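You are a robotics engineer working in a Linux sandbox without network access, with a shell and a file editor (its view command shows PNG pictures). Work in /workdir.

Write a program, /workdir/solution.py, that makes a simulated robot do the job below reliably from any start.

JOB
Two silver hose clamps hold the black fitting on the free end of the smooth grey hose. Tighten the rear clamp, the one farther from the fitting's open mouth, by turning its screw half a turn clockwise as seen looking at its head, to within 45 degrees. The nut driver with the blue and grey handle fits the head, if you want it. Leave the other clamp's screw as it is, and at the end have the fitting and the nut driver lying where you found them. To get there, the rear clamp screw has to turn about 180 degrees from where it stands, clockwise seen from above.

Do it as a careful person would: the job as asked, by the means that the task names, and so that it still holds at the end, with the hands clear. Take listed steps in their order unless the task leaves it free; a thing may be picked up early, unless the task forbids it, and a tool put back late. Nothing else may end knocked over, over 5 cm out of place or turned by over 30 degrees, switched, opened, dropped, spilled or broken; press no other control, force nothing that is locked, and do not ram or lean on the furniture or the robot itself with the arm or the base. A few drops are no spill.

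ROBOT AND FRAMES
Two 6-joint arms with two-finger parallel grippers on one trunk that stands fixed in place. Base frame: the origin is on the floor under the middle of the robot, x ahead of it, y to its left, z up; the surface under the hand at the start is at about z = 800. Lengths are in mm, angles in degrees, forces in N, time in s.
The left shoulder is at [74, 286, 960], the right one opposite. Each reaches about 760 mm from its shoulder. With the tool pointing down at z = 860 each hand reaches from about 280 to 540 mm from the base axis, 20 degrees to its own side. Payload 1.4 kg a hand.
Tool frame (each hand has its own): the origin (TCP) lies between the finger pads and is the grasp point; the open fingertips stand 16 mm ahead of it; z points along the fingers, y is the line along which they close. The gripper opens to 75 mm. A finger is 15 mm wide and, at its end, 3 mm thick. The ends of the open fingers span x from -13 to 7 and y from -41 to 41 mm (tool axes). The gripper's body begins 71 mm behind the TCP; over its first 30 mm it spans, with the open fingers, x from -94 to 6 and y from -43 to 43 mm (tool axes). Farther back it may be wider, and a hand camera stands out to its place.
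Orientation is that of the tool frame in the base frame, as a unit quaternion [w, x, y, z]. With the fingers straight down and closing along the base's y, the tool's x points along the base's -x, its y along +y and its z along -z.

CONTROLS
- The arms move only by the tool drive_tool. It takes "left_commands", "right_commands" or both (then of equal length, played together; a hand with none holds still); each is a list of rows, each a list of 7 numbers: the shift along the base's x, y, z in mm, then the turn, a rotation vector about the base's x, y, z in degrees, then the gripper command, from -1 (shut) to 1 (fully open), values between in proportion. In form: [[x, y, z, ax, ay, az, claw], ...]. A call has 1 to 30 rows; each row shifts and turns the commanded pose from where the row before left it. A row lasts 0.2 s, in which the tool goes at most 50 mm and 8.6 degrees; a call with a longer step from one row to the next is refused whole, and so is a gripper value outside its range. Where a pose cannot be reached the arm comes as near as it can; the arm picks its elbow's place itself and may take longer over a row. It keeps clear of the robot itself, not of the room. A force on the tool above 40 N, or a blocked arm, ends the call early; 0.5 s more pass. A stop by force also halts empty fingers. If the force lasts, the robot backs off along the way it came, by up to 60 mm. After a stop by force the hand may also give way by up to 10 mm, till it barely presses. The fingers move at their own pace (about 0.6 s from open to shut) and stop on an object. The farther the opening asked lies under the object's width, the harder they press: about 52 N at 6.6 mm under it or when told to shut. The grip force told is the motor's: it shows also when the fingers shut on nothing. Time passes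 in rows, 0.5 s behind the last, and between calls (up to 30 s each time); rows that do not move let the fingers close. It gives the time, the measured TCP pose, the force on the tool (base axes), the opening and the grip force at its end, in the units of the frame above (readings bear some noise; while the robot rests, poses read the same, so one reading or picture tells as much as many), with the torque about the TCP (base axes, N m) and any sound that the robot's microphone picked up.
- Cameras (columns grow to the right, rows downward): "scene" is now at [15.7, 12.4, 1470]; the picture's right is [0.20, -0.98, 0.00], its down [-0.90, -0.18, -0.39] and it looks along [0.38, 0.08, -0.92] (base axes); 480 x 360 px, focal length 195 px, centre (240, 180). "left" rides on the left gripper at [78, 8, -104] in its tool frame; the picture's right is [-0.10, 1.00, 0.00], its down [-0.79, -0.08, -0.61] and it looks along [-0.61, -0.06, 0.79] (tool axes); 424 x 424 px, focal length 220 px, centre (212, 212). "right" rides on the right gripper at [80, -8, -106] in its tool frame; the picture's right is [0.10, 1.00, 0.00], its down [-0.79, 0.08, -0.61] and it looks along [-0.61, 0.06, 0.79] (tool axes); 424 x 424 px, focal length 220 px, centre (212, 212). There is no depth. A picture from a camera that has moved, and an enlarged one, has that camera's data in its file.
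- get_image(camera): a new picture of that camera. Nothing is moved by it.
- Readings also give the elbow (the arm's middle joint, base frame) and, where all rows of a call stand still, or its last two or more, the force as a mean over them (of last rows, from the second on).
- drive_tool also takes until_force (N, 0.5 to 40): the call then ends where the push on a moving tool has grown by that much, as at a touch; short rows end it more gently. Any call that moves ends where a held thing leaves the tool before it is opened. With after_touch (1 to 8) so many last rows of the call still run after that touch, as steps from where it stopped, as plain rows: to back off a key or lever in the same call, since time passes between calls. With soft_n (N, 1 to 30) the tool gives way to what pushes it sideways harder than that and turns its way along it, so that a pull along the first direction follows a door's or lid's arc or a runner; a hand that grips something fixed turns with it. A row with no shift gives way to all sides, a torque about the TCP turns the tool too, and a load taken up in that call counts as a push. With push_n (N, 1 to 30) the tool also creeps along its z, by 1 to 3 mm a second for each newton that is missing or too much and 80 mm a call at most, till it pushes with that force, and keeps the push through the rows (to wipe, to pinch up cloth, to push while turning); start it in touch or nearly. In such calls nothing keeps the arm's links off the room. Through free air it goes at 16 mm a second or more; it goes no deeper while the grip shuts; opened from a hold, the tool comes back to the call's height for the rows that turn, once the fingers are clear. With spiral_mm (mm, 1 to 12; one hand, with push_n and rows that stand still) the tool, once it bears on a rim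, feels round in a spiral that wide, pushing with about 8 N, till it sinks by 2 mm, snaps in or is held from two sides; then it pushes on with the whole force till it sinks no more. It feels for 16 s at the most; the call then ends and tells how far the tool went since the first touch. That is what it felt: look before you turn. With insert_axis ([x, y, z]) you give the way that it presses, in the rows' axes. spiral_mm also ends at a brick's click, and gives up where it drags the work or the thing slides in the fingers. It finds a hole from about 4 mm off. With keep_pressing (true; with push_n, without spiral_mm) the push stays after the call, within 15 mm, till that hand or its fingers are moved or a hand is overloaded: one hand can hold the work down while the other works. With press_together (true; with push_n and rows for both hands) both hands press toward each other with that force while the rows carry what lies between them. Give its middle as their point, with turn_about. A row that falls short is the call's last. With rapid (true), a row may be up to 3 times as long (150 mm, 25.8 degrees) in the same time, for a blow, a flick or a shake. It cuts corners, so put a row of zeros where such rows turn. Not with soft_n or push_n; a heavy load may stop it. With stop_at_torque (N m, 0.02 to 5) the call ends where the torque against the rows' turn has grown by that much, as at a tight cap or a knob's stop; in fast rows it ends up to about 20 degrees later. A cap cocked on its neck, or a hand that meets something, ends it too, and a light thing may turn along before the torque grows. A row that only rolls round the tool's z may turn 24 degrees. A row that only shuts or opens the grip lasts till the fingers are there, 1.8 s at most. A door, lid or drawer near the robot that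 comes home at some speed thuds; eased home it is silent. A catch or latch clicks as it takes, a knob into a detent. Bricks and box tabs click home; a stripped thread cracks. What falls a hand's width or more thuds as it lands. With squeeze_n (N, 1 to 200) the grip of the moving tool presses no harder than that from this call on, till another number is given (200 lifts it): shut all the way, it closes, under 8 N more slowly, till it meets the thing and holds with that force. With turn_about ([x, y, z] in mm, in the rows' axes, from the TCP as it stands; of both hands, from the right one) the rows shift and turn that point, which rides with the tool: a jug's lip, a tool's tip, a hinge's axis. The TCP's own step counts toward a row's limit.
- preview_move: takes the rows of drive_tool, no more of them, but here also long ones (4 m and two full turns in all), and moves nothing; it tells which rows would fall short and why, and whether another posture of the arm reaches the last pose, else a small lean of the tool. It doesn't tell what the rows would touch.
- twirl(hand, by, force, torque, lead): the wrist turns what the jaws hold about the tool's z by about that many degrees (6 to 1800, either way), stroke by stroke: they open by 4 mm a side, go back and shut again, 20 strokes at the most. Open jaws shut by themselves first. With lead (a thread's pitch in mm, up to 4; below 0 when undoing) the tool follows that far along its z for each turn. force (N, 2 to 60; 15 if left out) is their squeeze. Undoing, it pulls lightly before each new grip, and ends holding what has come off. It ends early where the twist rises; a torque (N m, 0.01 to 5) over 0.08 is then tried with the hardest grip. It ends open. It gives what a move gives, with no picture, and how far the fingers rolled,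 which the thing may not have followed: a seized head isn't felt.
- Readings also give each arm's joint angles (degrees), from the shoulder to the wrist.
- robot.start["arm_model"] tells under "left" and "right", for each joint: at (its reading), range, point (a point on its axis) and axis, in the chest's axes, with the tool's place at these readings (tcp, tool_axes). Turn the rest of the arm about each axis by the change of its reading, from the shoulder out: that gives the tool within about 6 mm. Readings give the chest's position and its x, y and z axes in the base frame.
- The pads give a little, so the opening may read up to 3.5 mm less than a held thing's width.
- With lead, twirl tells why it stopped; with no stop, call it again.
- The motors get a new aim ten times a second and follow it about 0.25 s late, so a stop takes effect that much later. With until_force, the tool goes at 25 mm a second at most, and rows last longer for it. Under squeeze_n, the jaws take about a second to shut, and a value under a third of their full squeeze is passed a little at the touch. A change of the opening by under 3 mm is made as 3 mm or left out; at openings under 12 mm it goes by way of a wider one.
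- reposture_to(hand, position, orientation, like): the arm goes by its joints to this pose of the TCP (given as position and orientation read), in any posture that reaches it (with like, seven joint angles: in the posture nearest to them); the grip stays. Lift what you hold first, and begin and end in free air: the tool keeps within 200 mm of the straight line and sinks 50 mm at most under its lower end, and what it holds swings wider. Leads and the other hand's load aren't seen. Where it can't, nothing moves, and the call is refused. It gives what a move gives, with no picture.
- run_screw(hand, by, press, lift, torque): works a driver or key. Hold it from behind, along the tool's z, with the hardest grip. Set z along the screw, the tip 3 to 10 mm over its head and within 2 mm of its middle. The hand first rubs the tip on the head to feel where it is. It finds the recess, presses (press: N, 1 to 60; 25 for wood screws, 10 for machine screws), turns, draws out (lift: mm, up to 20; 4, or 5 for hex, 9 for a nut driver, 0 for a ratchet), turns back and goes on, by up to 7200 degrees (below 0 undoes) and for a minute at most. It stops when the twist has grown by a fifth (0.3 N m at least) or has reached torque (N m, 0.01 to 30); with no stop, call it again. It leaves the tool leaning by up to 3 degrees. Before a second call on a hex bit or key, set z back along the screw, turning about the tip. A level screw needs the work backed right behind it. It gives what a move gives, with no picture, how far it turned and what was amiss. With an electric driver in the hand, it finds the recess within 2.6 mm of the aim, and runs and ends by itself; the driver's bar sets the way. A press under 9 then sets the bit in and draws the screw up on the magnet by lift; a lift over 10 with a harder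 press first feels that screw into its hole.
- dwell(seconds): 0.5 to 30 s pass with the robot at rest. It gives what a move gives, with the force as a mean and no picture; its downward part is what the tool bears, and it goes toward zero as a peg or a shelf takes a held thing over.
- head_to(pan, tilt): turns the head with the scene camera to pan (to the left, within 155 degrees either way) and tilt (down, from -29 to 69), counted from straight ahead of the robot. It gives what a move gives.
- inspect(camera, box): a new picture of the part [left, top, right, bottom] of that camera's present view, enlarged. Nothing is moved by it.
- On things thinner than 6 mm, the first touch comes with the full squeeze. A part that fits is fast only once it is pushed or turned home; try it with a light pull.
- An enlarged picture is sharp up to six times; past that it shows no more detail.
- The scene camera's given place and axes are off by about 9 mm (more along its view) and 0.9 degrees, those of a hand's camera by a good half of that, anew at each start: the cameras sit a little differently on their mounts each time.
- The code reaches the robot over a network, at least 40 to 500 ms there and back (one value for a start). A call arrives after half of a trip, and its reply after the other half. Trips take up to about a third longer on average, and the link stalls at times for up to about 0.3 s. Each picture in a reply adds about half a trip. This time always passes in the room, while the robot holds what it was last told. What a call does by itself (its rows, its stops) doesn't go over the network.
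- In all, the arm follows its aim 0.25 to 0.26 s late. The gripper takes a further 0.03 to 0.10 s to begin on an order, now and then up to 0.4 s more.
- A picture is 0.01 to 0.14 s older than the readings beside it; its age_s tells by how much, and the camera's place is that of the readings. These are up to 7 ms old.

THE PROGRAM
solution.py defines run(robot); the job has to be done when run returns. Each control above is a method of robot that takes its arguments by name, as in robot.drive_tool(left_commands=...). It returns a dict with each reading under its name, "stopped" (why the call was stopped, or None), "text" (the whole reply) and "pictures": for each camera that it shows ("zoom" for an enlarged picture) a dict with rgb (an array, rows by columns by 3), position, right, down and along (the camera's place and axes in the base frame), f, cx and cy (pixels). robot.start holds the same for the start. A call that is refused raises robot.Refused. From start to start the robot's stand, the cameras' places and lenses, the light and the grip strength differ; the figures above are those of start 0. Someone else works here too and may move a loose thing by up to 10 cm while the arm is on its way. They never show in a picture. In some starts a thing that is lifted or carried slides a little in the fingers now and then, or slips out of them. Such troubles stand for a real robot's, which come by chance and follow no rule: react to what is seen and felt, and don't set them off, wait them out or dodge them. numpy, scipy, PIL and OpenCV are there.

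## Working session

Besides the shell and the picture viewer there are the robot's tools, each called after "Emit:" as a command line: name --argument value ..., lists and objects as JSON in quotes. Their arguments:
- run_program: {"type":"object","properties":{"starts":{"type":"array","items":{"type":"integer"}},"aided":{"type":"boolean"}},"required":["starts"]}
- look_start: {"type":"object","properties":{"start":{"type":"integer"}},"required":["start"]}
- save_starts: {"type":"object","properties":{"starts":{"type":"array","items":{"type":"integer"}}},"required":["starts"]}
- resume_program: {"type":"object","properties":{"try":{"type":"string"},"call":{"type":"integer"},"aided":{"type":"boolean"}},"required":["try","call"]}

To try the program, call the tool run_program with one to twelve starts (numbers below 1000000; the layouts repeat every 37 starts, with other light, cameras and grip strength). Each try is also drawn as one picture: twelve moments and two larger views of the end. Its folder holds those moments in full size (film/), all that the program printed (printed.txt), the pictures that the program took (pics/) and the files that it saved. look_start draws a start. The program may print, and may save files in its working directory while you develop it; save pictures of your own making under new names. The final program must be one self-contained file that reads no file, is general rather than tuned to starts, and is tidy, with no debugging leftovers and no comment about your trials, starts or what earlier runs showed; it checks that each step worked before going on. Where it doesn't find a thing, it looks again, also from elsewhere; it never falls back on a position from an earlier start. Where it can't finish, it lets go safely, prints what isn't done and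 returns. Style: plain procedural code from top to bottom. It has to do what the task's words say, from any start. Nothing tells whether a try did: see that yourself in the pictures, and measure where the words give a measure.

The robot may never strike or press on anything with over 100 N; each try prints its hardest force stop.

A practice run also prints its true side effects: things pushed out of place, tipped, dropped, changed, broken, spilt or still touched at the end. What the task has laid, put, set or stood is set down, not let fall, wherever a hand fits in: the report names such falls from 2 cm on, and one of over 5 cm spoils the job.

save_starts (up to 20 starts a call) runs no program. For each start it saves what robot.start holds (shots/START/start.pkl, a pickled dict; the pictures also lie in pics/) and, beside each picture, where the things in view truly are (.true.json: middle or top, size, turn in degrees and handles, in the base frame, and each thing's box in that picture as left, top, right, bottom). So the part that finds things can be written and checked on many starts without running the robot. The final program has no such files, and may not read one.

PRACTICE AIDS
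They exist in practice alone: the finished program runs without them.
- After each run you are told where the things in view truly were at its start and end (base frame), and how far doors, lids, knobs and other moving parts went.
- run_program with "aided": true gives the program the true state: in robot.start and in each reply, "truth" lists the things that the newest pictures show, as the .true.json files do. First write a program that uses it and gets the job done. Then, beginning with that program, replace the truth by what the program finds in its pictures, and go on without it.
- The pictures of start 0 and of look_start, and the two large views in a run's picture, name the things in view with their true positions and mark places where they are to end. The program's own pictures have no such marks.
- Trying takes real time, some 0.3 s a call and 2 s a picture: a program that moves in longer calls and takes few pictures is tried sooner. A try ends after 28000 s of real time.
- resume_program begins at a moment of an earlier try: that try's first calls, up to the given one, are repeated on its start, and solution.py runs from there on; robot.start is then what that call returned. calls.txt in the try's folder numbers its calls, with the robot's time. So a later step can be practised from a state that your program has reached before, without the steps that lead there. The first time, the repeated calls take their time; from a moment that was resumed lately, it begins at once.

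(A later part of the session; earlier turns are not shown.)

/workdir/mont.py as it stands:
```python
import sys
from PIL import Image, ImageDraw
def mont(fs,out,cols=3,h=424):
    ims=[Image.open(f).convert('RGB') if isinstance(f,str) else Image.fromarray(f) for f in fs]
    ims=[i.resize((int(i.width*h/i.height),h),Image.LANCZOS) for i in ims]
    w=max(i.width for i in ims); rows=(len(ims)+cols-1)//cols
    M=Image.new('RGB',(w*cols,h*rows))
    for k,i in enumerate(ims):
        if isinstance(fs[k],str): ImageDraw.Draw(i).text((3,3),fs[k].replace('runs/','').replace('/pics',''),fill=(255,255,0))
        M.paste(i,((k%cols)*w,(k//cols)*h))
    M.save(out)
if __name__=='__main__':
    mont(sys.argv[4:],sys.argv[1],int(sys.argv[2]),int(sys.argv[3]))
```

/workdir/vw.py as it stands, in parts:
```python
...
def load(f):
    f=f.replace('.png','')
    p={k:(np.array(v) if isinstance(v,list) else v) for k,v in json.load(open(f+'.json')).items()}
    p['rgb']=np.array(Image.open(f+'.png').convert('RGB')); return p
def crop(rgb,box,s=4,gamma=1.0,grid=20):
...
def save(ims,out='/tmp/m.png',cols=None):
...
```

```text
truly, at the start (base frame, mm): rear clamp screw middle [415.0, -102.0, 835.0], turned to 0.0 degrees (shut 0.0, open 1980.0); front clamp screw middle [419.0, -93.0, 808.0], turned to 0.0 degrees (shut 0.0, open 720.0); cam adapter middle [428.0, -81.0, 816.0], turned -174.0 degrees; nut driver middle [350.0, 312.0, 816.0], turned 90.0 degrees; outlet hose middle [549.0, -120.0, 851.0]; gauge coupler first cam lever middle [509.0, 341.0, 818.0], turned to 0.0 degrees (shut 0.0, open 125.0); gauge coupler middle [532.0, 390.0, 827.0], turned -177.0 degrees; test valve lever middle [516.0, 415.0, 845.0], turned to 0.0 degrees (shut 0.0, open 90.0); timber offcut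 middle [640.0, -164.0, 818.0], turned 90.0 degrees
truly, at the end (base frame, mm): rear clamp screw middle [415.0, -102.0, 835.0], turned to 0.0 degrees (shut 0.0, open 1980.0); cam adapter middle [428.0, -81.0, 816.0], turned -174.0 degrees; front clamp screw middle [419.0, -93.0, 808.0], turned to 0.0 degrees (shut 0.0, open 720.0); outlet hose middle [549.0, -120.0, 851.0]; nut driver middle [350.0, 312.0, 816.0], turned 90.0 degrees; pump outlet clamp screw middle [634.0, -56.0, 855.0], turned to 630.0 degrees (shut 0.0, open 720.0); timber offcut middle [640.0, -164.0, 818.0], turned 90.0 degrees; gauge coupler first cam lever middle [509.0, 341.0, 818.0], turned to 0.0 degrees (shut 0.0, open 125.0); test valve lever middle [516.0, 415.0, 845.0], turned to 0.0 degrees (shut 0.0, open 90.0); gauge coupler middle [532.0, 390.0, 827.0], turned -177.0 degrees; pump wire middle [741.0, -182.0, 824.0]; hose clamp middle [622.0, 461.0, 809.0], turned -170.0 degrees; clamp tray middle [650.0, 465.0, 815.0], turned 90.0 degrees; hose clamp middle [671.0, 417.0, 809.0], turned 100.0 degrees; hose clamp middle [671.0, 508.0, 809.0], turned -70.0 degrees
truly, parts that move: rear clamp screw turns from 0 (shut) to 1980 (open) degrees: 0 at the start, 0 to 0 on the way, 0 at the end; front clamp screw turns from 0 (shut) to 720 (open) degrees: 0 at the start, 0 to 0 on the way, 0 at the end; gauge coupler first cam lever turns from 0 (shut) to 125 (open) degrees: 0 at the start, 0 to 0 on the way, 0 at the end; test valve lever turns from 0 (shut) to 90 (open) degrees: 0 at the start, 0 to 0 on the way, 0 at the end; pump outlet clamp screw turns from 0 (shut) to 720 (open) degrees: 630 at the start, 630 to 630 on the way, 630 at the end
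go right [ 404.4 -102.   968. ] err [ 2.2 -3.1  0.9] [ 0.46 -0.34  0.11] F [-8.8, -3.6, -4.0] None ["right joints allow a turn about the tool's z of: [90.0, -150.0]"]
go right [408.91 -89.37 891.25] err [-1.41  2.17  2.25] [ 0.41  0.44 -0.15] F [-8.1, -7.1, -1.0] None ["right joints allow a turn about the tool's z of: [80.0, -160.0]"]
go right [410.91 -93.97 871.89] err [-0.41  0.47 -5.79] [-0.59  0.2  -0.39] F [-0.1, -0.9, -0.5] None ["right joints allow a turn about the tool's z of: [140.0, -100.0]"]
go right [410.91 -93.97 871.89] err [-0.31  0.97 -4.19] [-0.52  0.4   1.01] F [-2.4, -2.3, -2.4] None ["right joints allow a turn about the tool's z of: [110.0, -130.0]"]
go right [410.91 -93.97 871.89] err [0.49 0.37 2.51] [-0.78 -0.06 -0.48] F [0.3, 0.2, -1.5] None ["right joints allow a turn about the tool's z of: [50.0, -190.0]"]
go right [410.91 -93.97 871.89] err [ 0.79 -1.03  1.21] [-0.49 -0.26  0.01] F [6.4, 4.1, -0.2] None ["right joints allow a turn about the tool's z of: [20.0, -220.0]"]

start 4: the program ran to its end; ended at 32 s after 27 calls; force stops 0; side effects: none; picture: runs/010_start4/film.png
truly, at the start (base frame, mm): rear clamp screw middle [465.0, -152.0, 835.0], turned to 0.0 degrees (shut 0.0, open 1980.0); cam adapter middle [478.0, -131.0, 816.0], turned -174.0 degrees; nut driver middle [400.0, 262.0, 816.0], turned 90.0 degrees; outlet hose middle [599.0, -170.0, 851.0]; timber offcut middle [690.0, -214.0, 818.0], turned 90.0 degrees
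truly, at the end (base frame, mm): rear clamp screw middle [465.0, -152.0, 835.0], turned to 0.0 degrees (shut 0.0, open 1980.0); cam adapter middle [478.0, -131.0, 816.0], turned -174.0 degrees; front clamp screw middle [469.0, -143.0, 808.0], turned to 0.0 degrees (shut 0.0, open 720.0); outlet hose middle [599.0, -170.0, 851.0]; nut driver middle [400.0, 262.0, 816.0], turned 90.0 degrees; timber offcut middle [690.0, -214.0, 818.0], turned 90.0 degrees; test valve lever middle [566.0, 365.0, 845.0], turned to 0.0 degrees (shut 0.0, open 90.0); gauge coupler middle [582.0, 340.0, 827.0], turned -177.0 degrees; pump wire middle [791.0, -232.0, 824.0]; dust cap middle [575.0, 501.0, 818.0], turned -10.0 degrees; dust cap first cam lever middle [598.0, 489.0, 818.0], turned to -0.0 degrees (shut 0.0, open 125.0); clamp tray middle [700.0, 415.0, 815.0], turned 90.0 degrees; worn rubber gasket middle [655.0, 550.0, 802.0], turned 90.0 degrees
truly, parts that move: rear clamp screw turns from 0 (shut) to 1980 (open) degrees: 0 at the start, 0 to 0 on the way, 0 at the end; test valve lever turns from 0 (shut) to 90 (open) degrees: 0 at the start, 0 to 0 on the way, 0 at the end; dust cap first cam lever turns from 0 (shut) to 125 (open) degrees: -0 at the start, -0 to -0 on the way, -0 at the end; front clamp screw turns from 0 (shut) to 720 (open) degrees: 0 at the start, 0 to 0 on the way, 0 at the end; pump outlet clamp screw turns from 0 (shut) to 720 (open) degrees: 630 at the start, 630 to 630 on the way, 630 at the end
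go right [ 454.4 -152.   968. ] err [-15.4 -19.4   4.2] [ 0.46 -0.69  0.11] F [-9.4, -4.7, -4.1] None ['right hand out of reach, approached as far as the arm can: row 10 (row 10: joint 4 at its end (1 is at the shoulder); short by 24.0 mm and 0.0 degrees)', "right joints allow a turn about the tool's z of: [100.0, -140.0]"]
go right [ 458.91 -139.37  891.25] err [-0.21  0.87  1.35] [ 0.52  0.46 -0.03] F [-10.0, -5.3, -2.1] None ["right joints allow a turn about the tool's z of: [90.0, -150.0]"]
go right [ 460.91 -143.97  871.89] err [-0.31 -1.73 -8.19] [-0.38  0.28 -0.65] F [9.3, 5.7, -0.2] None ["right joints allow a turn about the tool's z of: [150.0, -90.0]"]
go right [ 460.91 -143.97  871.89] err [-1.51  3.17  2.81] [-0.21 -0.37  0.89] F [-0.6, 1.2, -1.2] None ["right joints allow a turn about the tool's z of: [120.0, -120.0]"]
go right [ 460.91 -143.97  871.89] err [ 0.29 -0.13 -3.59] [-0.62  0.67  0.06] F [-2.0, -0.2, -1.5] None ["right joints allow a turn about the tool's z of: [60.0, -180.0]"]
go right [ 460.91 -143.97  871.89] err [-0.31  0.37  1.31] [-0.33 -0.24 -0.14] F [5.6, 2.8, -0.4] None ["right joints allow a turn about the tool's z of: [30.0, -210.0]"]

start 5: the program ran to its end; ended at 32 s after 27 calls; force stops 0; side effects: none; picture: runs/010_start5/film.png
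truly, at the start (base frame, mm): rear clamp screw middle [365.0, -102.0, 835.0], turned to 0.0 degrees (shut 0.0, open 1980.0); cam adapter middle [378.0, -81.0, 816.0], turned -174.0 degrees; front clamp screw middle [369.0, -93.0, 808.0], turned to 0.0 degrees (shut 0.0, open 720.0); outlet hose middle [499.0, -120.0, 851.0]; nut driver middle [300.0, 312.0, 816.0], turned 90.0 degrees; timber offcut middle [590.0, -164.0, 818.0], turned 90.0 degrees; gauge coupler first cam lever middle [459.0, 341.0, 818.0], turned to 0.0 degrees (shut 0.0, open 125.0); gauge coupler second cam lever middle [510.0, 343.0, 818.0], turned to 0.0 degrees (shut 0.0, open 125.0); gauge coupler middle [482.0, 390.0, 827.0], turned -177.0 degrees; test valve lever middle [466.0, 415.0, 845.0], turned to 0.0 degrees (shut 0.0, open 90.0); pump wire middle [691.0, -182.0, 824.0]
truly, at the end (base frame, mm): rear clamp screw middle [365.0, -102.0, 835.0], turned to 0.0 degrees (shut 0.0, open 1980.0); cam adapter middle [378.0, -81.0, 816.0], turned -174.0 degrees; front clamp screw middle [369.0, -93.0, 808.0], turned to 0.0 degrees (shut 0.0, open 720.0); outlet hose middle [499.0, -120.0, 851.0]; nut driver middle [300.0, 312.0, 816.0], turned 90.0 degrees; gauge coupler first cam lever middle [459.0, 341.0, 818.0], turned to 0.0 degrees (shut 0.0, open 125.0); timber offcut middle [590.0, -164.0, 818.0], turned 90.0 degrees; gauge coupler middle [482.0, 390.0, 827.0], turned -177.0 degrees; gauge coupler second cam lever middle [510.0, 343.0, 818.0], turned to 0.0 degrees (shut 0.0, open 125.0); pump wire middle [691.0, -182.0, 824.0]; dust cap middle [475.0, 551.0, 818.0], turned -10.0 degrees; hose clamp middle [572.0, 461.0, 809.0], turned -170.0 degrees; clamp tray middle [600.0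, 465.0, 815.0], turned 90.0 degrees
truly, parts that move: rear clamp screw turns from 0 (shut) to 1980 (open) degrees: 0 at the start, 0 to 0 on the way, 0 at the end; front clamp screw turns from 0 (shut) to 720 (open) degrees: 0 at the start, 0 to 0 on the way, 0 at the end; gauge coupler first cam lever turns from 0 (shut) to 125 (open) degrees: 0 at the start, 0 to 0 on the way, 0 at the end; gauge coupler second cam lever turns from 0 (shut) to 125 (open) degrees: 0 at the start, 0 to 0 on the way, 0 at the end; test valve lever turns from 0 (shut) to 90 (open) degrees: 0 at the start, 0 to 0 on the way, 0 at the end; pump outlet clamp screw turns from 0 (shut) to 720 (open) degrees: 630 at the start, 630 to 630 on the way, 630 at the end
go right [ 354.4 -102.   968. ] err [-1.8 -8.8  0.9] [ 0.11  0.11 -1.49] F [-7.5, -4.6, -3.6] None ["right joints allow a turn about the tool's z of: [80.0, -150.0]"]
go right [358.91 -89.37 891.25] err [1.69 2.07 4.55] [ 0.63  0.1  -0.1 ] F [-0.2, 0.6, 2.5] None ["right joints allow a turn about the tool's z of: [80.0, -160.0]"]
go right [360.91 -93.97 871.89] err [ 0.29  1.17 -2.89] [ 0.04 -0.9  -0.39] F [1.4, 1.3, 1.3] None ["right joints allow a turn about the tool's z of: [140.0, -100.0]"]
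go right [360.91 -93.97 871.89] err [-0.71 -1.33 -1.69] [-0.42  0.51  0.75] F [-4.4, -4.5, -1.2] None ["right joints allow a turn about the tool's z of: [110.0, -130.0]"]
go right [360.91 -93.97 871.89] err [-1.31  0.57 -3.59] [-0.16  0.18  0.03] F [-0.8, -0.3, -0.6] None ["right joints allow a turn about the tool's z of: [50.0, -190.0]"]
go right [360.91 -93.97 871.89] err [-0.11  1.67 -0.29] [-0.31 -0.   -0.33] F [3.3, 2.9, -0.3] None ["right joints allow a turn about the tool's z of: [20.0, -220.0]"]

start 6: the program ran to its end; ended at 30 s after 27 calls; force stops 0; side effects: none; picture: runs/010_start6/film.png
truly, at the start (base frame, mm): rear clamp screw middle [415.0, -152.0, 835.0], turned to 0.0 degrees (shut 0.0, open 1980.0); cam adapter middle [428.0, -131.0, 816.0], turned -174.0 degrees; front clamp screw middle [419.0, -143.0, 808.0], turned to 0.0 degrees (shut 0.0, open 720.0); outlet hose middle [549.0, -170.0, 851.0]; nut driver middle [350.0, 262.0, 816.0], turned 90.0 degrees; gauge coupler first cam lever middle [509.0, 291.0, 818.0], turned to 0.0 degrees (shut 0.0, open 125.0); timber offcut middle [640.0, -214.0, 818.0], turned 90.0 degrees; gauge coupler middle [532.0, 340.0, 827.0], turned -177.0 degrees; test valve lever middle [516.0, 365.0, 845.0], turned to 0.0 degrees (shut 0.0, open 90.0)
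truly, at the end (base frame, mm): rear clamp screw middle [415.0, -152.0, 835.0], turned to 0.0 degrees (shut 0.0, open 1980.0); cam adapter middle [428.0, -131.0, 816.0], turned -174.0 degrees; front clamp screw middle [419.0, -143.0, 808.0], turned to 0.0 degrees (shut 0.0, open 720.0); outlet hose middle [549.0, -170.0, 851.0]; nut driver middle [350.0, 262.0, 816.0], turned 90.0 degrees; pump outlet clamp screw middle [634.0, -106.0, 855.0], turned to 630.0 degrees (shut 0.0, open 720.0); timber offcut middle [640.0, -214.0, 818.0], turned 90.0 degrees; test valve lever middle [516.0, 365.0, 845.0], turned to 0.0 degrees (shut 0.0, open 90.0); gauge coupler first cam lever middle [509.0, 291.0, 818.0], turned to 0.0 degrees (shut 0.0, open 125.0); gauge coupler middle [532.0, 340.0, 827.0], turned -177.0 degrees; pump wire middle [741.0, -232.0, 824.0]; hose clamp middle [622.0, 411.0, 809.0], turned -170.0 degrees; clamp tray middle [650.0, 415.0, 815.0], turned 90.0 degrees; hose clamp middle [671.0, 367.0, 809.0], turned 100.0 degrees; hose clamp middle [671.0, 458.0, 809.0], turned -70.0 degrees; battery plug middle [585.0, 638.0, 893.0], turned 90.0 degrees
truly, parts that move: rear clamp screw turns from 0 (shut) to 1980 (open) degrees: 0 at the start, 0 to 0 on the way, 0 at the end; front clamp screw turns from 0 (shut) to 720 (open) degrees: 0 at the start, 0 to 0 on the way, 0 at the end; gauge coupler first cam lever turns from 0 (shut) to 125 (open) degrees: 0 at the start, 0 to 0 on the way, 0 at the end; test valve lever turns from 0 (shut) to 90 (open) degrees: 0 at the start, 0 to 0 on the way, 0 at the end; pump outlet clamp screw turns from 0 (shut) to 720 (open) degrees: 630 at the start, 630 to 630 on the way, 630 at the end
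go right [ 404.4 -152.   968. ] err [ 0.8 -2.2 -3.4] [ 0.46 -0.23  0.  ] F [-9.1, -4.3, -4.3] None ["right joints allow a turn about the tool's z of: [100.0, -140.0]"]
go right [ 408.91 -139.37  891.25] err [2.99 2.97 5.35] [1.31 0.24 0.15] F [-3.1, -2.2, 0.2] None ["right joints allow a turn about the tool's z of: [90.0, -150.0]"]
go right [ 410.91 -143.97  871.89] err [-1.81 -1.43 -5.69] [-0.66 -0.37 -0.33] F [0.7, -1.1, 1.0] None ["right joints allow a turn about the tool's z of: [150.0, -90.0]"]
go right [ 410.91 -143.97  871.89] err [-1.01  1.67  0.51] [-0.32 -0.4   0.89] F [-4.7, -2.7, -0.6] None ["right joints allow a turn about the tool's z of: [120.0, -120.0]"]
go right [ 410.91 -143.97  871.89] err [-0.01  0.07 -4.59] [-0.04  0.63  0.1 ] F [9.0, 3.6, 0.1] None ["right joints allow a turn about the tool's z of: [60.0, -180.0]"]
go right [ 410.91 -143.97  871.89] err [0.99 1.27 0.21] [ 0.04 -0.03  0.07] F [3.0, 1.5, -0.3] None ["right joints allow a turn about the tool's z of: [30.0, -210.0]"]

start 7: the program ran to its end; ended at 25 s after 27 calls; force stops 0; side effects: none; picture: runs/010_start7/film.png
truly, at the start (base frame, mm): rear clamp screw middle [415.0, -102.0, 835.0], turned to 0.0 degrees (shut 0.0, open 1980.0); front clamp screw middle [419.0, -93.0, 808.0], turned to 0.0 degrees (shut 0.0, open 720.0); cam adapter middle [428.0, -81.0, 816.0], turned -175.0 degrees; nut driver middle [350.0, 312.0, 816.0], turned 90.0 degrees; outlet hose middle [549.0, -120.0, 851.0]; gauge coupler first cam lever middle [509.0, 341.0, 818.0], turned to 0.0 degrees (shut 0.0, open 125.0); gauge coupler middle [532.0, 390.0, 827.0], turned -177.0 degrees; test valve lever middle [516.0, 415.0, 845.0], turned to 0.0 degrees (shut 0.0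, open 90.0); timber offcut middle [640.0, -164.0, 818.0], turned 90.0 degrees
truly, at the end (base frame, mm): rear clamp screw middle [415.0, -102.0, 835.0], turned to 0.0 degrees (shut 0.0, open 1980.0); cam adapter middle [428.0, -81.0, 816.0], turned -175.0 degrees; front clamp screw middle [419.0, -93.0, 808.0], turned to 0.0 degrees (shut 0.0, open 720.0); outlet hose middle [549.0, -120.0, 851.0]; nut driver middle [350.0, 312.0, 816.0], turned 90.0 degrees; pump outlet clamp screw middle [634.0, -56.0, 855.0], turned to 630.0 degrees (shut 0.0, open 720.0); timber offcut middle [640.0, -164.0, 818.0], turned 90.0 degrees; gauge coupler first cam lever middle [509.0, 341.0, 818.0], turned to 0.0 degrees (shut 0.0, open 125.0); test valve lever middle [516.0, 415.0, 845.0], turned to 0.0 degrees (shut 0.0, open 90.0); gauge coupler middle [532.0, 390.0, 827.0], turned -177.0 degrees; pump wire middle [741.0, -182.0, 824.0]; hose clamp middle [622.0, 460.0, 809.0], turned -170.0 degrees; clamp tray middle [650.0, 465.0, 815.0], turned 90.0 degrees; hose clamp middle [671.0, 417.0, 809.0], turned 100.0 degrees; hose clamp middle [671.0, 507.0, 809.0], turned -70.0 degrees
truly, parts that move: rear clamp screw turns from 0 (shut) to 1980 (open) degrees: 0 at the start, 0 to 0 on the way, 0 at the end; front clamp screw turns from 0 (shut) to 720 (open) degrees: 0 at the start, 0 to 0 on the way, 0 at the end; gauge coupler first cam lever turns from 0 (shut) to 125 (open) degrees: 0 at the start, 0 to 0 on the way, 0 at the end; test valve lever turns from 0 (shut) to 90 (open) degrees: 0 at the start, 0 to 0 on the way, 0 at the end; pump outlet clamp screw turns from 0 (shut) to 720 (open) degrees: 630 at the start, 630 to 630 on the way, 630 at the end
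go right [ 404.4 -102.   968. ] err [ 3.7 -1.9  1.5] [ 0.69 -0.46 -0.11] F [-8.5, -3.6, -4.0] None ["right joints allow a turn about the tool's z of: [90.0, -150.0]"]
go right [408.91 -89.37 891.25] err [2.09 1.87 2.75] [0.5  0.04 0.36] F [-0.2, -0.8, 1.3] None ["right joints allow a turn about the tool's z of: [80.0, -160.0]"]
go right [410.91 -93.97 871.89] err [-2.41 -0.23 -5.79] [-0.67 -0.14 -0.62] F [-0.8, -1.1, -0.2] None ["right joints allow a turn about the tool's z of: [140.0, -100.0]"]
go right [410.91 -93.97 871.89] err [-1.91  1.07 -1.09] [-0.44  0.07  1.05] F [-3.3, -1.6, -0.9] None ["right joints allow a turn about the tool's z of: [110.0, -130.0]"]
go right [410.91 -93.97 871.89] err [ 1.09  0.37 -1.99] [-0.31  0.46 -0.01] F [-0.1, 0.3, -0.6] None ["right joints allow a turn about the tool's z of: [50.0, -190.0]"]
go right [410.91 -93.97 871.89] err [ 0.49 -0.13 -1.09] [-0.06 -0.28 -0.38] F [7.1, 4.4, 0.5] None ["right joints allow a turn about the tool's z of: [20.0, -220.0]"]

start 8: the program ran to its end; ended at 33 s after 27 calls; force stops 0; side effects: none; picture: runs/010_start8/film.png
truly, at the start (base frame, mm): rear clamp screw middle [465.0, -152.0, 835.0], turned to 0.0 degrees (shut 0.0, open 1980.0); front clamp screw middle [469.0, -143.0, 808.0], turned to 0.0 degrees (shut 0.0, open 720.0); cam adapter middle [478.0, -131.0, 816.0], turned -175.0 degrees; nut driver middle [400.0, 262.0, 816.0], turned 90.0 degrees; outlet hose middle [599.0, -170.0, 851.0]; gauge coupler first cam lever middle [559.0, 291.0, 818.0], turned to 0.0 degrees (shut 0.0, open 125.0); gauge coupler middle [582.0, 340.0, 827.0], turned -177.0 degrees
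truly, at the end (base frame, mm): rear clamp screw middle [465.0, -152.0, 835.0], turned to 0.0 degrees (shut 0.0, open 1980.0); cam adapter middle [478.0, -131.0, 816.0], turned -175.0 degrees; front clamp screw middle [469.0, -143.0, 808.0], turned to 0.0 degrees (shut 0.0, open 720.0); outlet hose middle [599.0, -170.0, 851.0]; nut driver middle [400.0, 262.0, 816.0], turned 90.0 degrees; pump outlet clamp screw middle [684.0, -106.0, 855.0], turned to 630.0 degrees (shut 0.0, open 720.0); timber offcut middle [690.0, -214.0, 818.0], turned 90.0 degrees; test valve lever middle [566.0, 365.0, 845.0], turned to 0.0 degrees (shut 0.0, open 90.0); gauge coupler middle [582.0, 340.0, 827.0], turned -177.0 degrees; pump wire middle [791.0, -232.0, 824.0]; dust cap middle [575.0, 501.0, 818.0], turned -10.0 degrees; dust cap first cam lever middle [599.0, 489.0, 818.0], turned to -0.0 degrees (shut 0.0, open 125.0); clamp tray middle [700.0, 415.0, 815.0], turned 90.0 degrees
truly, parts that move: rear clamp screw turns from 0 (shut) to 1980 (open) degrees: 0 at the start, 0 to 0 on the way, 0 at the end; front clamp screw turns from 0 (shut) to 720 (open) degrees: 0 at the start, 0 to 0 on the way, 0 at the end; gauge coupler first cam lever turns from 0 (shut) to 125 (open) degrees: 0 at the start, 0 to 0 on the way, 0 at the end; dust cap first cam lever turns from 0 (shut) to 125 (open) degrees: -0 at the start, -0 to -0 on the way, -0 at the end; test valve lever turns from 0 (shut) to 90 (open) degrees: 0 at the start, 0 to 0 on the way, 0 at the end; pump outlet clamp screw turns from 0 (shut) to 720 (open) degrees: 630 at the start, 630 to 630 on the way, 630 at the end
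go right [ 454.4 -152.   968. ] err [-12.2 -21.5   5.5] [ 0.69 -1.15  0.46] F [-7.5, -2.3, -2.6] None ['right hand out of reach, approached as far as the arm can: row 10 (row 10: joint 4 at its end (1 is at the shoulder); short by 25.0 mm and 0.0 degrees)', "right joints allow a turn about the tool's z of: [100.0, -140.0]"]
go right [ 458.91 -139.37  891.25] err [-0.11  1.47 -1.25] [ 0.41  0.17 -0.47] F [-6.2, -3.2, -0.2] None ["right joints allow a turn about the tool's z of: [90.0, -150.0]"]
go right [ 460.91 -143.97  871.89] err [ 0.09 -1.03 -7.09] [-0.5   0.48 -0.68] F [0.9, 0.6, -0.9] None ["right joints allow a turn about the tool's z of: [150.0, -90.0]"]
go right [ 460.91 -143.97  871.89] err [-1.41  3.07  0.61] [-0.4  -0.12  1.33] F [-7.9, -4.3, -1.4] None ["right joints allow a turn about the tool's z of: [120.0, -120.0]"]
go right [ 460.91 -143.97  871.89] err [ 0.69  0.77 -0.99] [-0.56  0.38 -0.26] F [6.4, 3.8, 0.4] None ["right joints allow a turn about the tool's z of: [60.0, -180.0]"]
go right [ 460.91 -143.97  871.89] err [-1.41  0.97  0.31] [-0.28 -0.12  0.01] F [6.3, 2.5, 0.6] None ["right joints allow a turn about the tool's z of: [30.0, -210.0]"]

start 9: the program ran to its end; ended at 26 s after 27 calls; force stops 0; side effects: none; picture: runs/010_start9/film.png
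truly, at the start (base frame, mm): rear clamp screw middle [365.0, -102.0, 835.0], turned to 0.0 degrees (shut 0.0, open 1980.0); front clamp screw middle [369.0, -93.0, 808.0], turned to 0.0 degrees (shut 0.0, open 720.0); cam adapter middle [378.0, -81.0, 816.0], turned -174.0 degrees; outlet hose middle [499.0, -120.0, 851.0]; nut driver middle [300.0, 312.0, 816.0], turned 90.0 degrees; timber offcut middle [590.0, -164.0, 818.0], turned 90.0 degrees; gauge coupler first cam lever middle [459.0, 341.0, 818.0], turned to 0.0 degrees (shut 0.0, open 125.0); gauge coupler second cam lever middle [510.0, 343.0, 818.0], turned to 0.0 degrees (shut 0.0, open 125.0); gauge coupler middle [482.0, 390.0, 827.0], turned -177.0 degrees; pump wire middle [691.0, -182.0, 824.0]
truly, at the end (base frame, mm): rear clamp screw middle [365.0, -102.0, 835.0], turned to 0.0 degrees (shut 0.0, open 1980.0); cam adapter middle [378.0, -81.0, 816.0], turned -174.0 degrees; front clamp screw middle [369.0, -93.0, 808.0], turned to 0.0 degrees (shut 0.0, open 720.0); outlet hose middle [499.0, -120.0, 851.0]; nut driver middle [300.0, 312.0, 816.0], turned 90.0 degrees; pump outlet clamp screw middle [584.0, -56.0, 855.0], turned to 630.0 degrees (shut 0.0, open 720.0); gauge coupler first cam lever middle [459.0, 341.0, 818.0], turned to 0.0 degrees (shut 0.0, open 125.0); gauge coupler middle [482.0, 390.0, 827.0], turned -177.0 degrees; timber offcut middle [590.0, -164.0, 818.0], turned 90.0 degrees; gauge coupler second cam lever middle [510.0, 343.0, 818.0], turned to 0.0 degrees (shut 0.0, open 125.0); hose clamp middle [572.0, 461.0, 809.0], turned -170.0 degrees; pump wire middle [691.0, -182.0, 824.0]; clamp tray middle [600.0, 465.0, 815.0], turned 90.0 degrees; hose clamp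 middle [621.0, 417.0, 809.0], turned 100.0 degrees; hose clamp middle [621.0, 507.0, 809.0], turned -70.0 degrees; battery plug middle [535.0, 688.0, 893.0], turned 90.0 degrees
truly, parts that move: rear clamp screw turns from 0 (shut) to 1980 (open) degrees: 0 at the start, 0 to 0 on the way, 0 at the end; front clamp screw turns from 0 (shut) to 720 (open) degrees: 0 at the start, 0 to 0 on the way, 0 at the end; gauge coupler first cam lever turns from 0 (shut) to 125 (open) degrees: 0 at the start, 0 to 0 on the way, 0 at the end; gauge coupler second cam lever turns from 0 (shut) to 125 (open) degrees: 0 at the start, 0 to 0 on the way, 0 at the end; supply valve lever turns from 0 (shut) to 90 (open) degrees: 0 at the start, 0 to 0 on the way, 0 at the end; pump outlet clamp screw turns from 0 (shut) to 720 (open) degrees: 630 at the start, 630 to 630 on the way, 630 at the end
go right [ 354.4 -102.   968. ] err [ -49.4 -218.7   34.2] [ 0.    0.57 -0.92] F [-1.0, 0.8, 0.0] stopped in row 3 (right hand): the arm was blocked; the commanded pose is now the measured one ["right joints allow a turn about the tool's z of: [130.0, -120.0]"]
go right [358.91 -89.37 891.25] err [ 0.09 -1.43  2.65] [ 0.48 -0.08  0.37] F [-6.5, -5.8, -1.6] None ["right joints allow a turn about the tool's z of: [80.0, -160.0]"]
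go right [360.91 -93.97 871.89] err [1.39 1.97 0.61] [ 0.4  -0.85 -0.54] F [-0.7, -0.4, -0.2] None ["right joints allow a turn about the tool's z of: [140.0, -100.0]"]
go right [360.91 -93.97 871.89] err [-1.81 -0.73 -4.19] [-0.47  0.63  0.87] F [-0.9, -0.8, -1.2] None ["right joints allow a turn about the tool's z of: [110.0, -130.0]"]
go right [360.91 -93.97 871.89] err [ 0.29  1.07 -1.99] [-0.23  0.29 -0.24] F [4.3, 3.6, 0.1] None ["right joints allow a turn about the tool's z of: [50.0, -190.0]"]
go right [360.91 -93.97 871.89] err [-1.71  0.37 -0.29] [-0.23 -0.01  0.1 ] F [-2.4, -2.1, -0.5] None ["right joints allow a turn about the tool's z of: [20.0, -220.0]"]

start 10: the program ran to its end; ended at 28 s after 27 calls; force stops 0; side effects: none; picture: runs/010_start10/film.png
truly, at the start (base frame, mm): rear clamp screw middle [415.0, -152.0, 835.0], turned to 0.0 degrees (shut 0.0, open 1980.0); front clamp screw middle [419.0, -143.0, 808.0], turned to 0.0 degrees (shut 0.0, open 720.0); cam adapter middle [428.0, -131.0, 816.0], turned -175.0 degrees; outlet hose middle [549.0, -170.0, 851.0]; nut driver middle [350.0, 262.0, 816.0], turned 90.0 degrees; timber offcut middle [640.0, -214.0, 818.0], turned 90.0 degrees; gauge coupler first cam lever middle [509.0, 291.0, 818.0], turned to 0.0 degrees (shut 0.0, open 125.0); gauge coupler middle [532.0, 340.0, 827.0], turned -177.0 degrees; test valve lever middle [516.0, 365.0, 845.0], turned to 0.0 degrees (shut 0.0, open 90.0)
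truly, at the end (base frame, mm): rear clamp screw middle [415.0, -152.0, 835.0], turned to 0.0 degrees (shut 0.0, open 1980.0); cam adapter middle [428.0, -131.0, 816.0], turned -175.0 degrees; front clamp screw middle [419.0, -143.0, 808.0], turned to 0.0 degrees (shut 0.0, open 720.0); outlet hose middle [549.0, -170.0, 851.0]; nut driver middle [350.0, 262.0, 816.0], turned 90.0 degrees; pump outlet clamp screw middle [634.0, -106.0, 855.0], turned to 630.0 degrees (shut 0.0, open 720.0); timber offcut middle [640.0, -214.0, 818.0], turned 90.0 degrees; test valve lever middle [516.0, 365.0, 845.0], turned to 0.0 degrees (shut 0.0, open 90.0); gauge coupler first cam lever middle [509.0, 291.0, 818.0], turned to 0.0 degrees (shut 0.0, open 125.0); gauge coupler middle [532.0, 340.0, 827.0], turned -177.0 degrees; dust cap first cam lever middle [549.0, 489.0, 818.0], turned to -0.0 degrees (shut 0.0, open 125.0); pump wire middle [741.0, -232.0, 824.0]; hose clamp middle [622.0, 410.0, 809.0], turned -170.0 degrees; clamp tray middle [650.0, 415.0, 815.0], turned 90.0 degrees; hose clamp middle [671.0, 367.0, 809.0], turned 100.0 degrees; hose clamp middle [671.0, 457.0, 809.0], turned -70.0 degrees
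truly, parts that move: rear clamp screw turns from 0 (shut) to 1980 (open) degrees: 0 at the start, 0 to 0 on the way, 0 at the end; front clamp screw turns from 0 (shut) to 720 (open) degrees: 0 at the start, 0 to 0 on the way, 0 at the end; gauge coupler first cam lever turns from 0 (shut) to 125 (open) degrees: 0 at the start, 0 to 0 on the way, 0 at the end; test valve lever turns from 0 (shut) to 90 (open) degrees: 0 at the start, 0 to 0 on the way, 0 at the end; dust cap first cam lever turns from 0 (shut) to 125 (open) degrees: -0 at the start, -0 to -0 on the way, -0 at the end; pump outlet clamp screw turns from 0 (shut) to 720 (open) degrees: 630 at the start, 630 to 630 on the way, 630 at the end
go right [ 404.4 -152.   968. ] err [-2.1 -1.   3.2] [ 0.34 -0.23  0.46] F [-8.5, -4.0, -3.0] None ["right joints allow a turn about the tool's z of: [100.0, -140.0]"]
go right [ 408.91 -139.37  891.25] err [1.69 0.97 2.65] [ 0.29 -0.5  -0.28] F [1.7, 0.6, 2.3] None ["right joints allow a turn about the tool's z of: [90.0, -150.0]"]
go right [ 410.91 -143.97  871.89] err [ 1.09 -0.93 -0.99] [-0.39 -0.64 -0.54] F [4.0, 3.5, 1.4] None ["right joints allow a turn about the tool's z of: [150.0, -90.0]"]
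go right [ 410.91 -143.97  871.89] err [-2.61 -0.73 -1.39] [-0.35  0.19  0.93] F [0.7, 1.8, -0.7] None ["right joints allow a turn about the tool's z of: [120.0, -120.0]"]
go right [ 410.91 -143.97  871.89] err [-0.31  1.77 -4.39] [-0.21  0.43  0.  ] F [3.5, 2.5, -0.7] None ["right joints allow a turn about the tool's z of: [60.0, -180.0]"]
go right [ 410.91 -143.97  871.89] err [-0.91 -0.03 -0.19] [-0.22 -0.04 -0.16] F [-2.6, -1.9, -1.2] None ["right joints allow a turn about the tool's z of: [30.0, -210.0]"]

start 11: the program ran to its end; ended at 33 s after 27 calls; force stops 0; side effects: none; picture: runs/010_start11/film.png
truly, at the start (base frame, mm): rear clamp screw middle [415.0, -102.0, 835.0], turned to 0.0 degrees (shut 0.0, open 1980.0); front clamp screw middle [419.0, -93.0, 808.0], turned to 0.0 degrees (shut 0.0, open 720.0); cam adapter middle [428.0, -81.0, 816.0], turned -174.0 degrees; outlet hose middle [549.0, -120.0, 851.0]; nut driver middle [350.0, 312.0, 816.0], turned 90.0 degrees; timber offcut middle [640.0, -164.0, 818.0], turned 90.0 degrees; gauge coupler first cam lever middle [509.0, 341.0, 818.0], turned to 0.0 degrees (shut 0.0, open 125.0); gauge coupler middle [532.0, 390.0, 827.0], turned -177.0 degrees
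truly, at the end (base frame, mm): rear clamp screw middle [415.0, -102.0, 835.0], turned to 0.0 degrees (shut 0.0, open 1980.0); cam adapter middle [428.0, -81.0, 816.0], turned -174.0 degrees; front clamp screw middle [419.0, -93.0, 808.0], turned to 0.0 degrees (shut 0.0, open 720.0); outlet hose middle [549.0, -120.0, 851.0]; nut driver middle [350.0, 312.0, 816.0], turned 90.0 degrees; timber offcut middle [640.0, -164.0, 818.0], turned 90.0 degrees; gauge coupler first cam lever middle [509.0, 341.0, 818.0], turned to 0.0 degrees (shut 0.0, open 125.0); test valve lever middle [516.0, 415.0, 845.0], turned to 0.0 degrees (shut 0.0, open 90.0); gauge coupler middle [532.0, 390.0, 827.0], turned -177.0 degrees; pump wire middle [741.0, -182.0, 824.0]; hose clamp middle [622.0, 461.0, 809.0], turned -170.0 degrees; clamp tray middle [650.0, 465.0, 815.0], turned 90.0 degrees; hose clamp middle [671.0, 417.0, 809.0], turned 100.0 degrees; hose clamp middle [671.0, 508.0, 809.0], turned -70.0 degrees
truly, parts that move: rear clamp screw turns from 0 (shut) to 1980 (open) degrees: 0 at the start, 0 to 0 on the way, 0 at the end; front clamp screw turns from 0 (shut) to 720 (open) degrees: 0 at the start, 0 to 0 on the way, 0 at the end; gauge coupler first cam lever turns from 0 (shut) to 125 (open) degrees: 0 at the start, 0 to 0 on the way, 0 at the end; test valve lever turns from 0 (shut) to 90 (open) degrees: 0 at the start, 0 to 0 on the way, 0 at the end; pump outlet clamp screw turns from 0 (shut) to 720 (open) degrees: 630 at the start, 630 to 630 on the way, 630 at the end
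go right [ 404.4 -102.   968. ] err [ -68.9 -135.8   27.3] [ 0.    2.98 -1.95] F [-1.2, 0.0, 0.3] stopped in row 7 (right hand): the arm was blocked; the commanded pose is now the measured one ["right joints allow a turn about the tool's z of: [110.0, -140.0]"]
go right [408.91 -89.37 891.25] err [ -73.61 -146.53  103.95] [13.05  8.46 -1.84] F [-0.5, 0.1, 0.5] stopped in row 2 (right hand): the arm was blocked; the commanded pose is now the measured one ["right joints allow a turn about the tool's z of: [110.0, -140.0]"]
go right [410.91 -93.97 871.89] err [ 0.89 -0.13  2.41] [ 0.55  0.07 -0.28] F [-8.4, -7.1, -0.3] None ["right joints allow a turn about the tool's z of: [140.0, -100.0]"]
go right [410.91 -93.97 871.89] err [ 0.89  1.27 -0.59] [-0.09  0.13  0.81] F [-0.1, 1.4, -0.2] None ["right joints allow a turn about the tool's z of: [110.0, -130.0]"]
go right [410.91 -93.97 871.89] err [-1.51 -0.43 -6.69] [-0.44  0.82 -0.31] F [5.8, 4.6, -0.7] None ["right joints allow a turn about the tool's z of: [50.0, -190.0]"]
go right [410.91 -93.97 871.89] err [0.99 1.07 0.11] [-0.3  -0.08  0.36] F [3.4, 3.3, 0.0] None ["right joints allow a turn about the tool's z of: [20.0, -220.0]"]
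```

```bash
cd /workdir; ls runs/010_start11; python3 -c "
import pickle
for s in (9,11,3):
    _,D=pickle.load(open(f'runs/010_start{s}/data.pkl','rb'))
    for t,p,r in D:
        if t in('scene','high','near0'): print(s,t,r['t'],r['right_position'],r['right_joint angles'],r['right_elbow'],r['right_force'],r['right_moment'],r['left_position'],r['left_joint angles'])
"; cat runs/010_start11/calls.txt | tr '\n' ';'; python3 mont.py /tmp/m.png 3 480 runs/010_start{9,11,0}/pics/00[3]_scene.png  runs/010_start{9,11,0}/pics/004_zoom.png
```

```text
calls.txt
data.pkl
film
film.png
pics
printed.txt
solution.py
9 scene 4.0 [306.1, -328.1, 1002.1] [-5.4, 4.5, 0.0, 94.9, 80.8, 90.2, -5.5] [101.0, -304.0, 1222.9] [-4.7, 1.0, -2.9] [-0.07, 0.01, 0.0] [318.7, 330.3, 999.7] [-5.5, 6.5, 0.0, 93.1, 79.7, 90.4, -5.4]
9 high 5.9 [305.0, -320.7, 1002.2] [-4.2, 4.5, 0.0, 95.0, 81.2, 90.0, -3.3] [101.1, -303.0, 1223.1] [-1.0, 0.8, 0.0] [0.0, 0.05, -0.03] [318.9, 330.3, 999.7] [-5.4, 6.5, 0.0, 93.1, 79.7, 90.5, -5.4]
9 near0 10.7 [359.5, -90.5, 894.0] [37.1, 33.2, 0.0, 81.3, 68.5, 103.7, 37.8] [191.0, -201.0, 1180.9] [-3.5, -3.0, -1.8] [0.07, 0.0, 0.03] [319.0, 330.4, 999.7] [-5.4, 6.5, 0.0, 93.1, 79.6, 90.5, -5.4]
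11 scene 4.2 [308.4, -330.2, 999.6] [-6.0, 4.7, 0.0, 95.2, 79.9, 89.8, -6.0] [100.9, -304.1, 1223.1] [-3.1, 0.7, -2.7] [-0.09, -0.03, -0.01] [320.2, 330.4, 1000.4] [-5.4, 6.8, 0.0, 92.6, 79.9, 90.6, -5.3]
11 high 8.6 [335.5, -237.8, 995.3] [10.5, 14.4, 0.0, 85.5, 83.1, 89.4, 12.4] [144.1, -284.1, 1215.7] [-1.2, 0.0, 0.3] [-0.01, 0.13, -0.01] [320.4, 330.5, 1000.5] [-5.3, 6.8, 0.0, 92.6, 79.9, 90.6, -5.3]
11 near0 13.1 [335.4, -236.0, 995.2] [10.9, 14.4, 0.0, 85.5, 83.0, 89.7, 13.1] [144.1, -284.1, 1215.7] [0.0, 0.5, 1.0] [-0.01, 0.06, 0.07] [320.4, 330.4, 1000.5] [-5.3, 6.8, 0.0, 92.6, 79.9, 90.6, -5.3]
3 scene 3.7 [307.2, -330.3, 999.7] [-6.0, 4.3, 0.0, 95.5, 79.9, 90.0, -5.9] [99.9, -303.9, 1223.0] [-2.7, 2.1, -2.4] [-0.04, 0.03, -0.02] [319.9, 327.9, 999.5] [-5.0, 7.2, 0.0, 92.5, 80.2, 90.6, -4.8]
3 high 6.8 [406.6, -105.1, 968.9] [26.4, 39.0, 0.0, 54.7, 85.8, 89.7, 26.3] [226.9, -217.1, 1165.0] [-8.8, -3.6, -4.0] [0.04, 0.0, 0.05] [320.1, 328.0, 999.6] [-5.0, 7.2, 0.0, 92.5, 80.2, 90.6, -4.8]
3 near0 9.4 [407.8, -86.9, 893.0] [33.6, 44.1, 0.0, 63.7, 75.0, 103.7, 34.8] [229.7, -187.1, 1149.9] [-1.5, -2.0, -0.1] [0.02, 0.03, 0.04] [320.2, 328.0, 999.7] [-5.0, 7.2, 0.0, 92.4, 80.2, 90.6, -4.8]
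1 2.8 s drive_tool;2 4.2 s head_to;3 4.6 s get_image;4 5.2 s inspect;5 5.8 s inspect;6 6.3 s inspect;7 8.6 s drive_tool;8 9.1 s get_image;9 9.7 s inspect;10 10.3 s inspect;11 11.7 s drive_tool;12 13.1 s dwell;13 13.5 s inspect;14 14.1 s inspect;15 17.4 s drive_tool;16 18.8 s dwell;17 19.2 s inspect;18 19.8 s inspect;19 21.9 s drive_tool;20 23.3 s dwell;21 23.8 s inspect;22 27.1 s drive_tool;23 28.4 s dwell;24 28.9 s inspect;25 31.0 s drive_tool;26 32.3 s dwell;27 32.7 s inspect;
```

View /tmp/m.png

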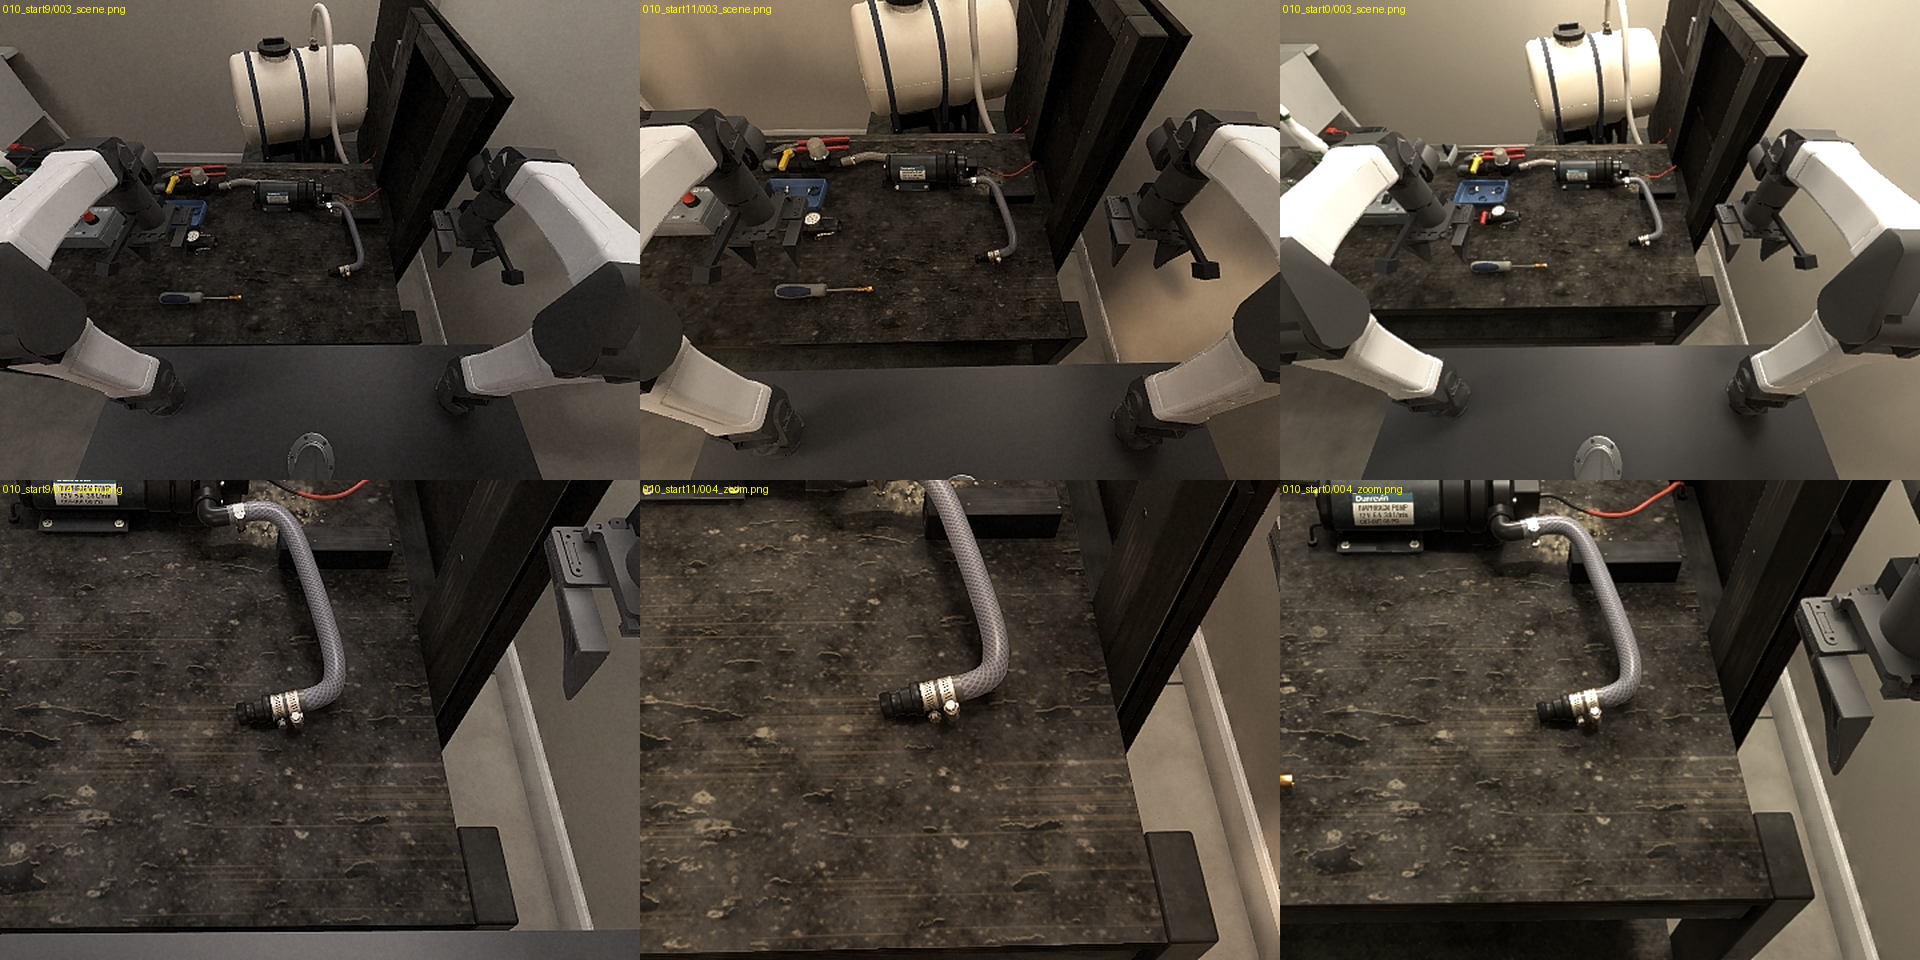

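```bash
cd /workdir; python3 -c "
from vw import *
ims=[]
for s in (9,0,2):
    p=load(f'runs/010_start{s}/pics/003_scene'); ims.append(crop(p['rgb'],(260,0,440,260),3,.5,20)); print(p['position'],p['f'])
save(ims)
"
```

```text
[3.320e+01 1.000e-01 1.485e+03] 190.5
[ 3.3400e+01 -1.0000e-01  1.4851e+03] 195.1
[ 3.3400e+01 -1.0000e-01  1.4851e+03] 210.6
```

View /tmp/m.png

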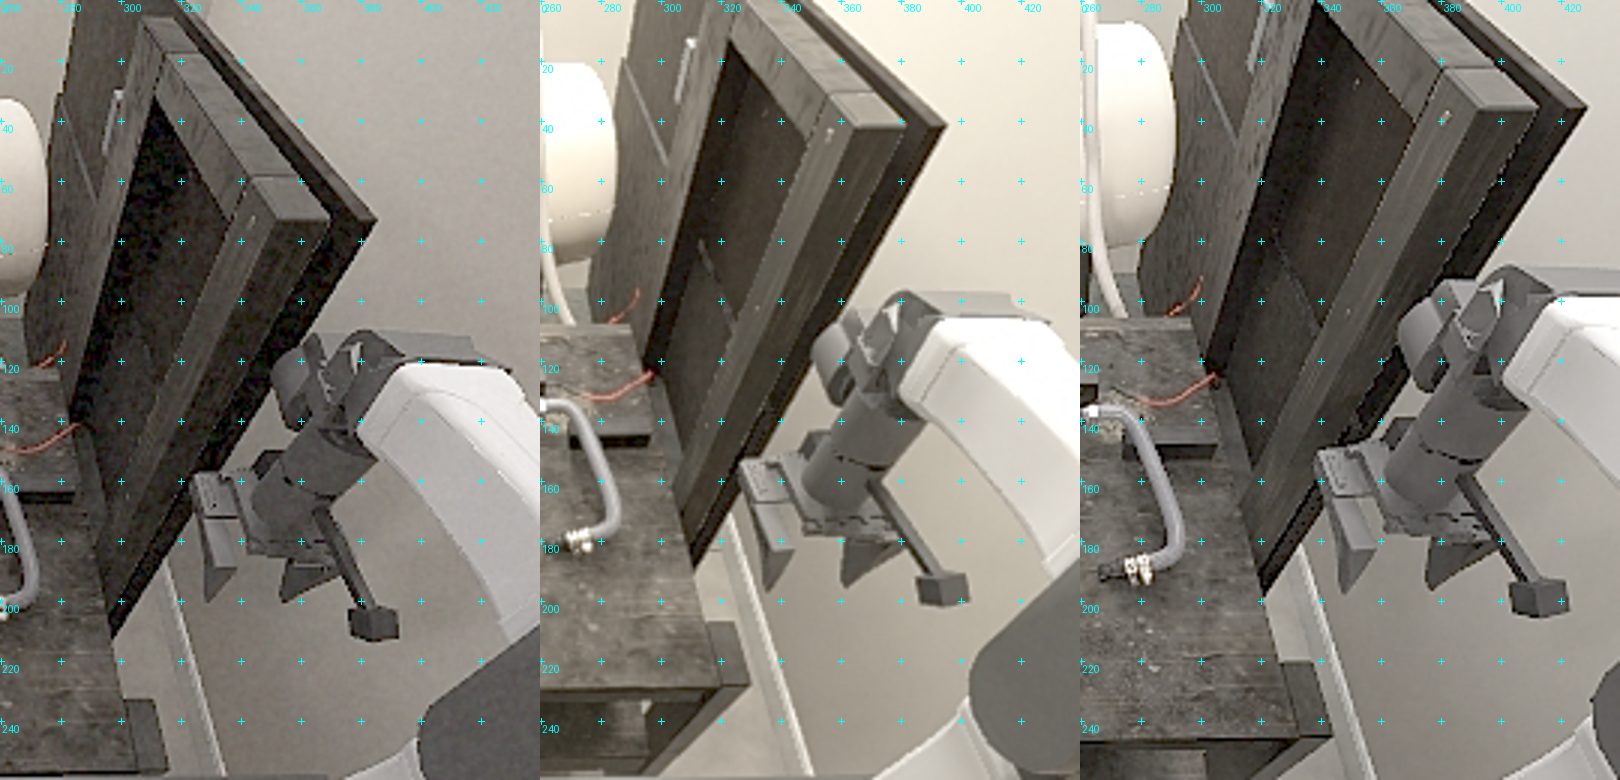

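```bash
cd /workdir; cat > tri.py <<'E'
from vw import *
np.set_printoptions(precision=1,suppress=True)
def ray(p,u):
    d=p['along']+p['right']*(u[0]-p['cx'])/p['f']+p['down']*(u[1]-p['cy'])/p['f']; return d/np.linalg.norm(d)
def tri(obs):
    A=np.zeros((3,3));b=np.zeros(3)
    for o,d in obs:
        M=np.eye(3)-np.outer(d,d);A+=M;b+=M@o
    return np.linalg.solve(A,b)
if __name__=='__main__':
    off={9:[100,-50,0],0:[0,0,0],2:[50,0,0]}
    P={s:load(f'runs/010_start{s}/pics/003_scene') for s in off}
    for name,us in (('post top',{9:(351,73),0:(362,41.5),2:(392,36)}),('panel',{9:(385,73),0:(395,41.5),2:(428,35)}),('wire',{9:(286,141),0:(297,124),2:(305,125)})):
        print(name,tri([(P[s]['position']+off[s],ray(P[s],u)) for s,u in us.items()]))
    for s,u in ((9,(296,200)),(0,(307,170)),(2,(318,182))):
        d=ray(P[s],u); o=P[s]['position']+off[s]; print(o+d*(800-o[2])/d[2])
E
python3 tri.py; python3 mont.py /tmp/m.png 4 424 runs/010_start{9,11,0,1}/pics/00[89]_right.png runs/010_start11/film/0[3-6]*
```

```text
post top [ 373.  -185.  1369.4]
panel [ 380.  -234.8 1366.9]
wire [ 649.8 -221.8  993.8]
[ 511.6 -278.6  800. ]
[ 565.5 -298.4  800. ]
[ 552.4 -308.1  800. ]
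```

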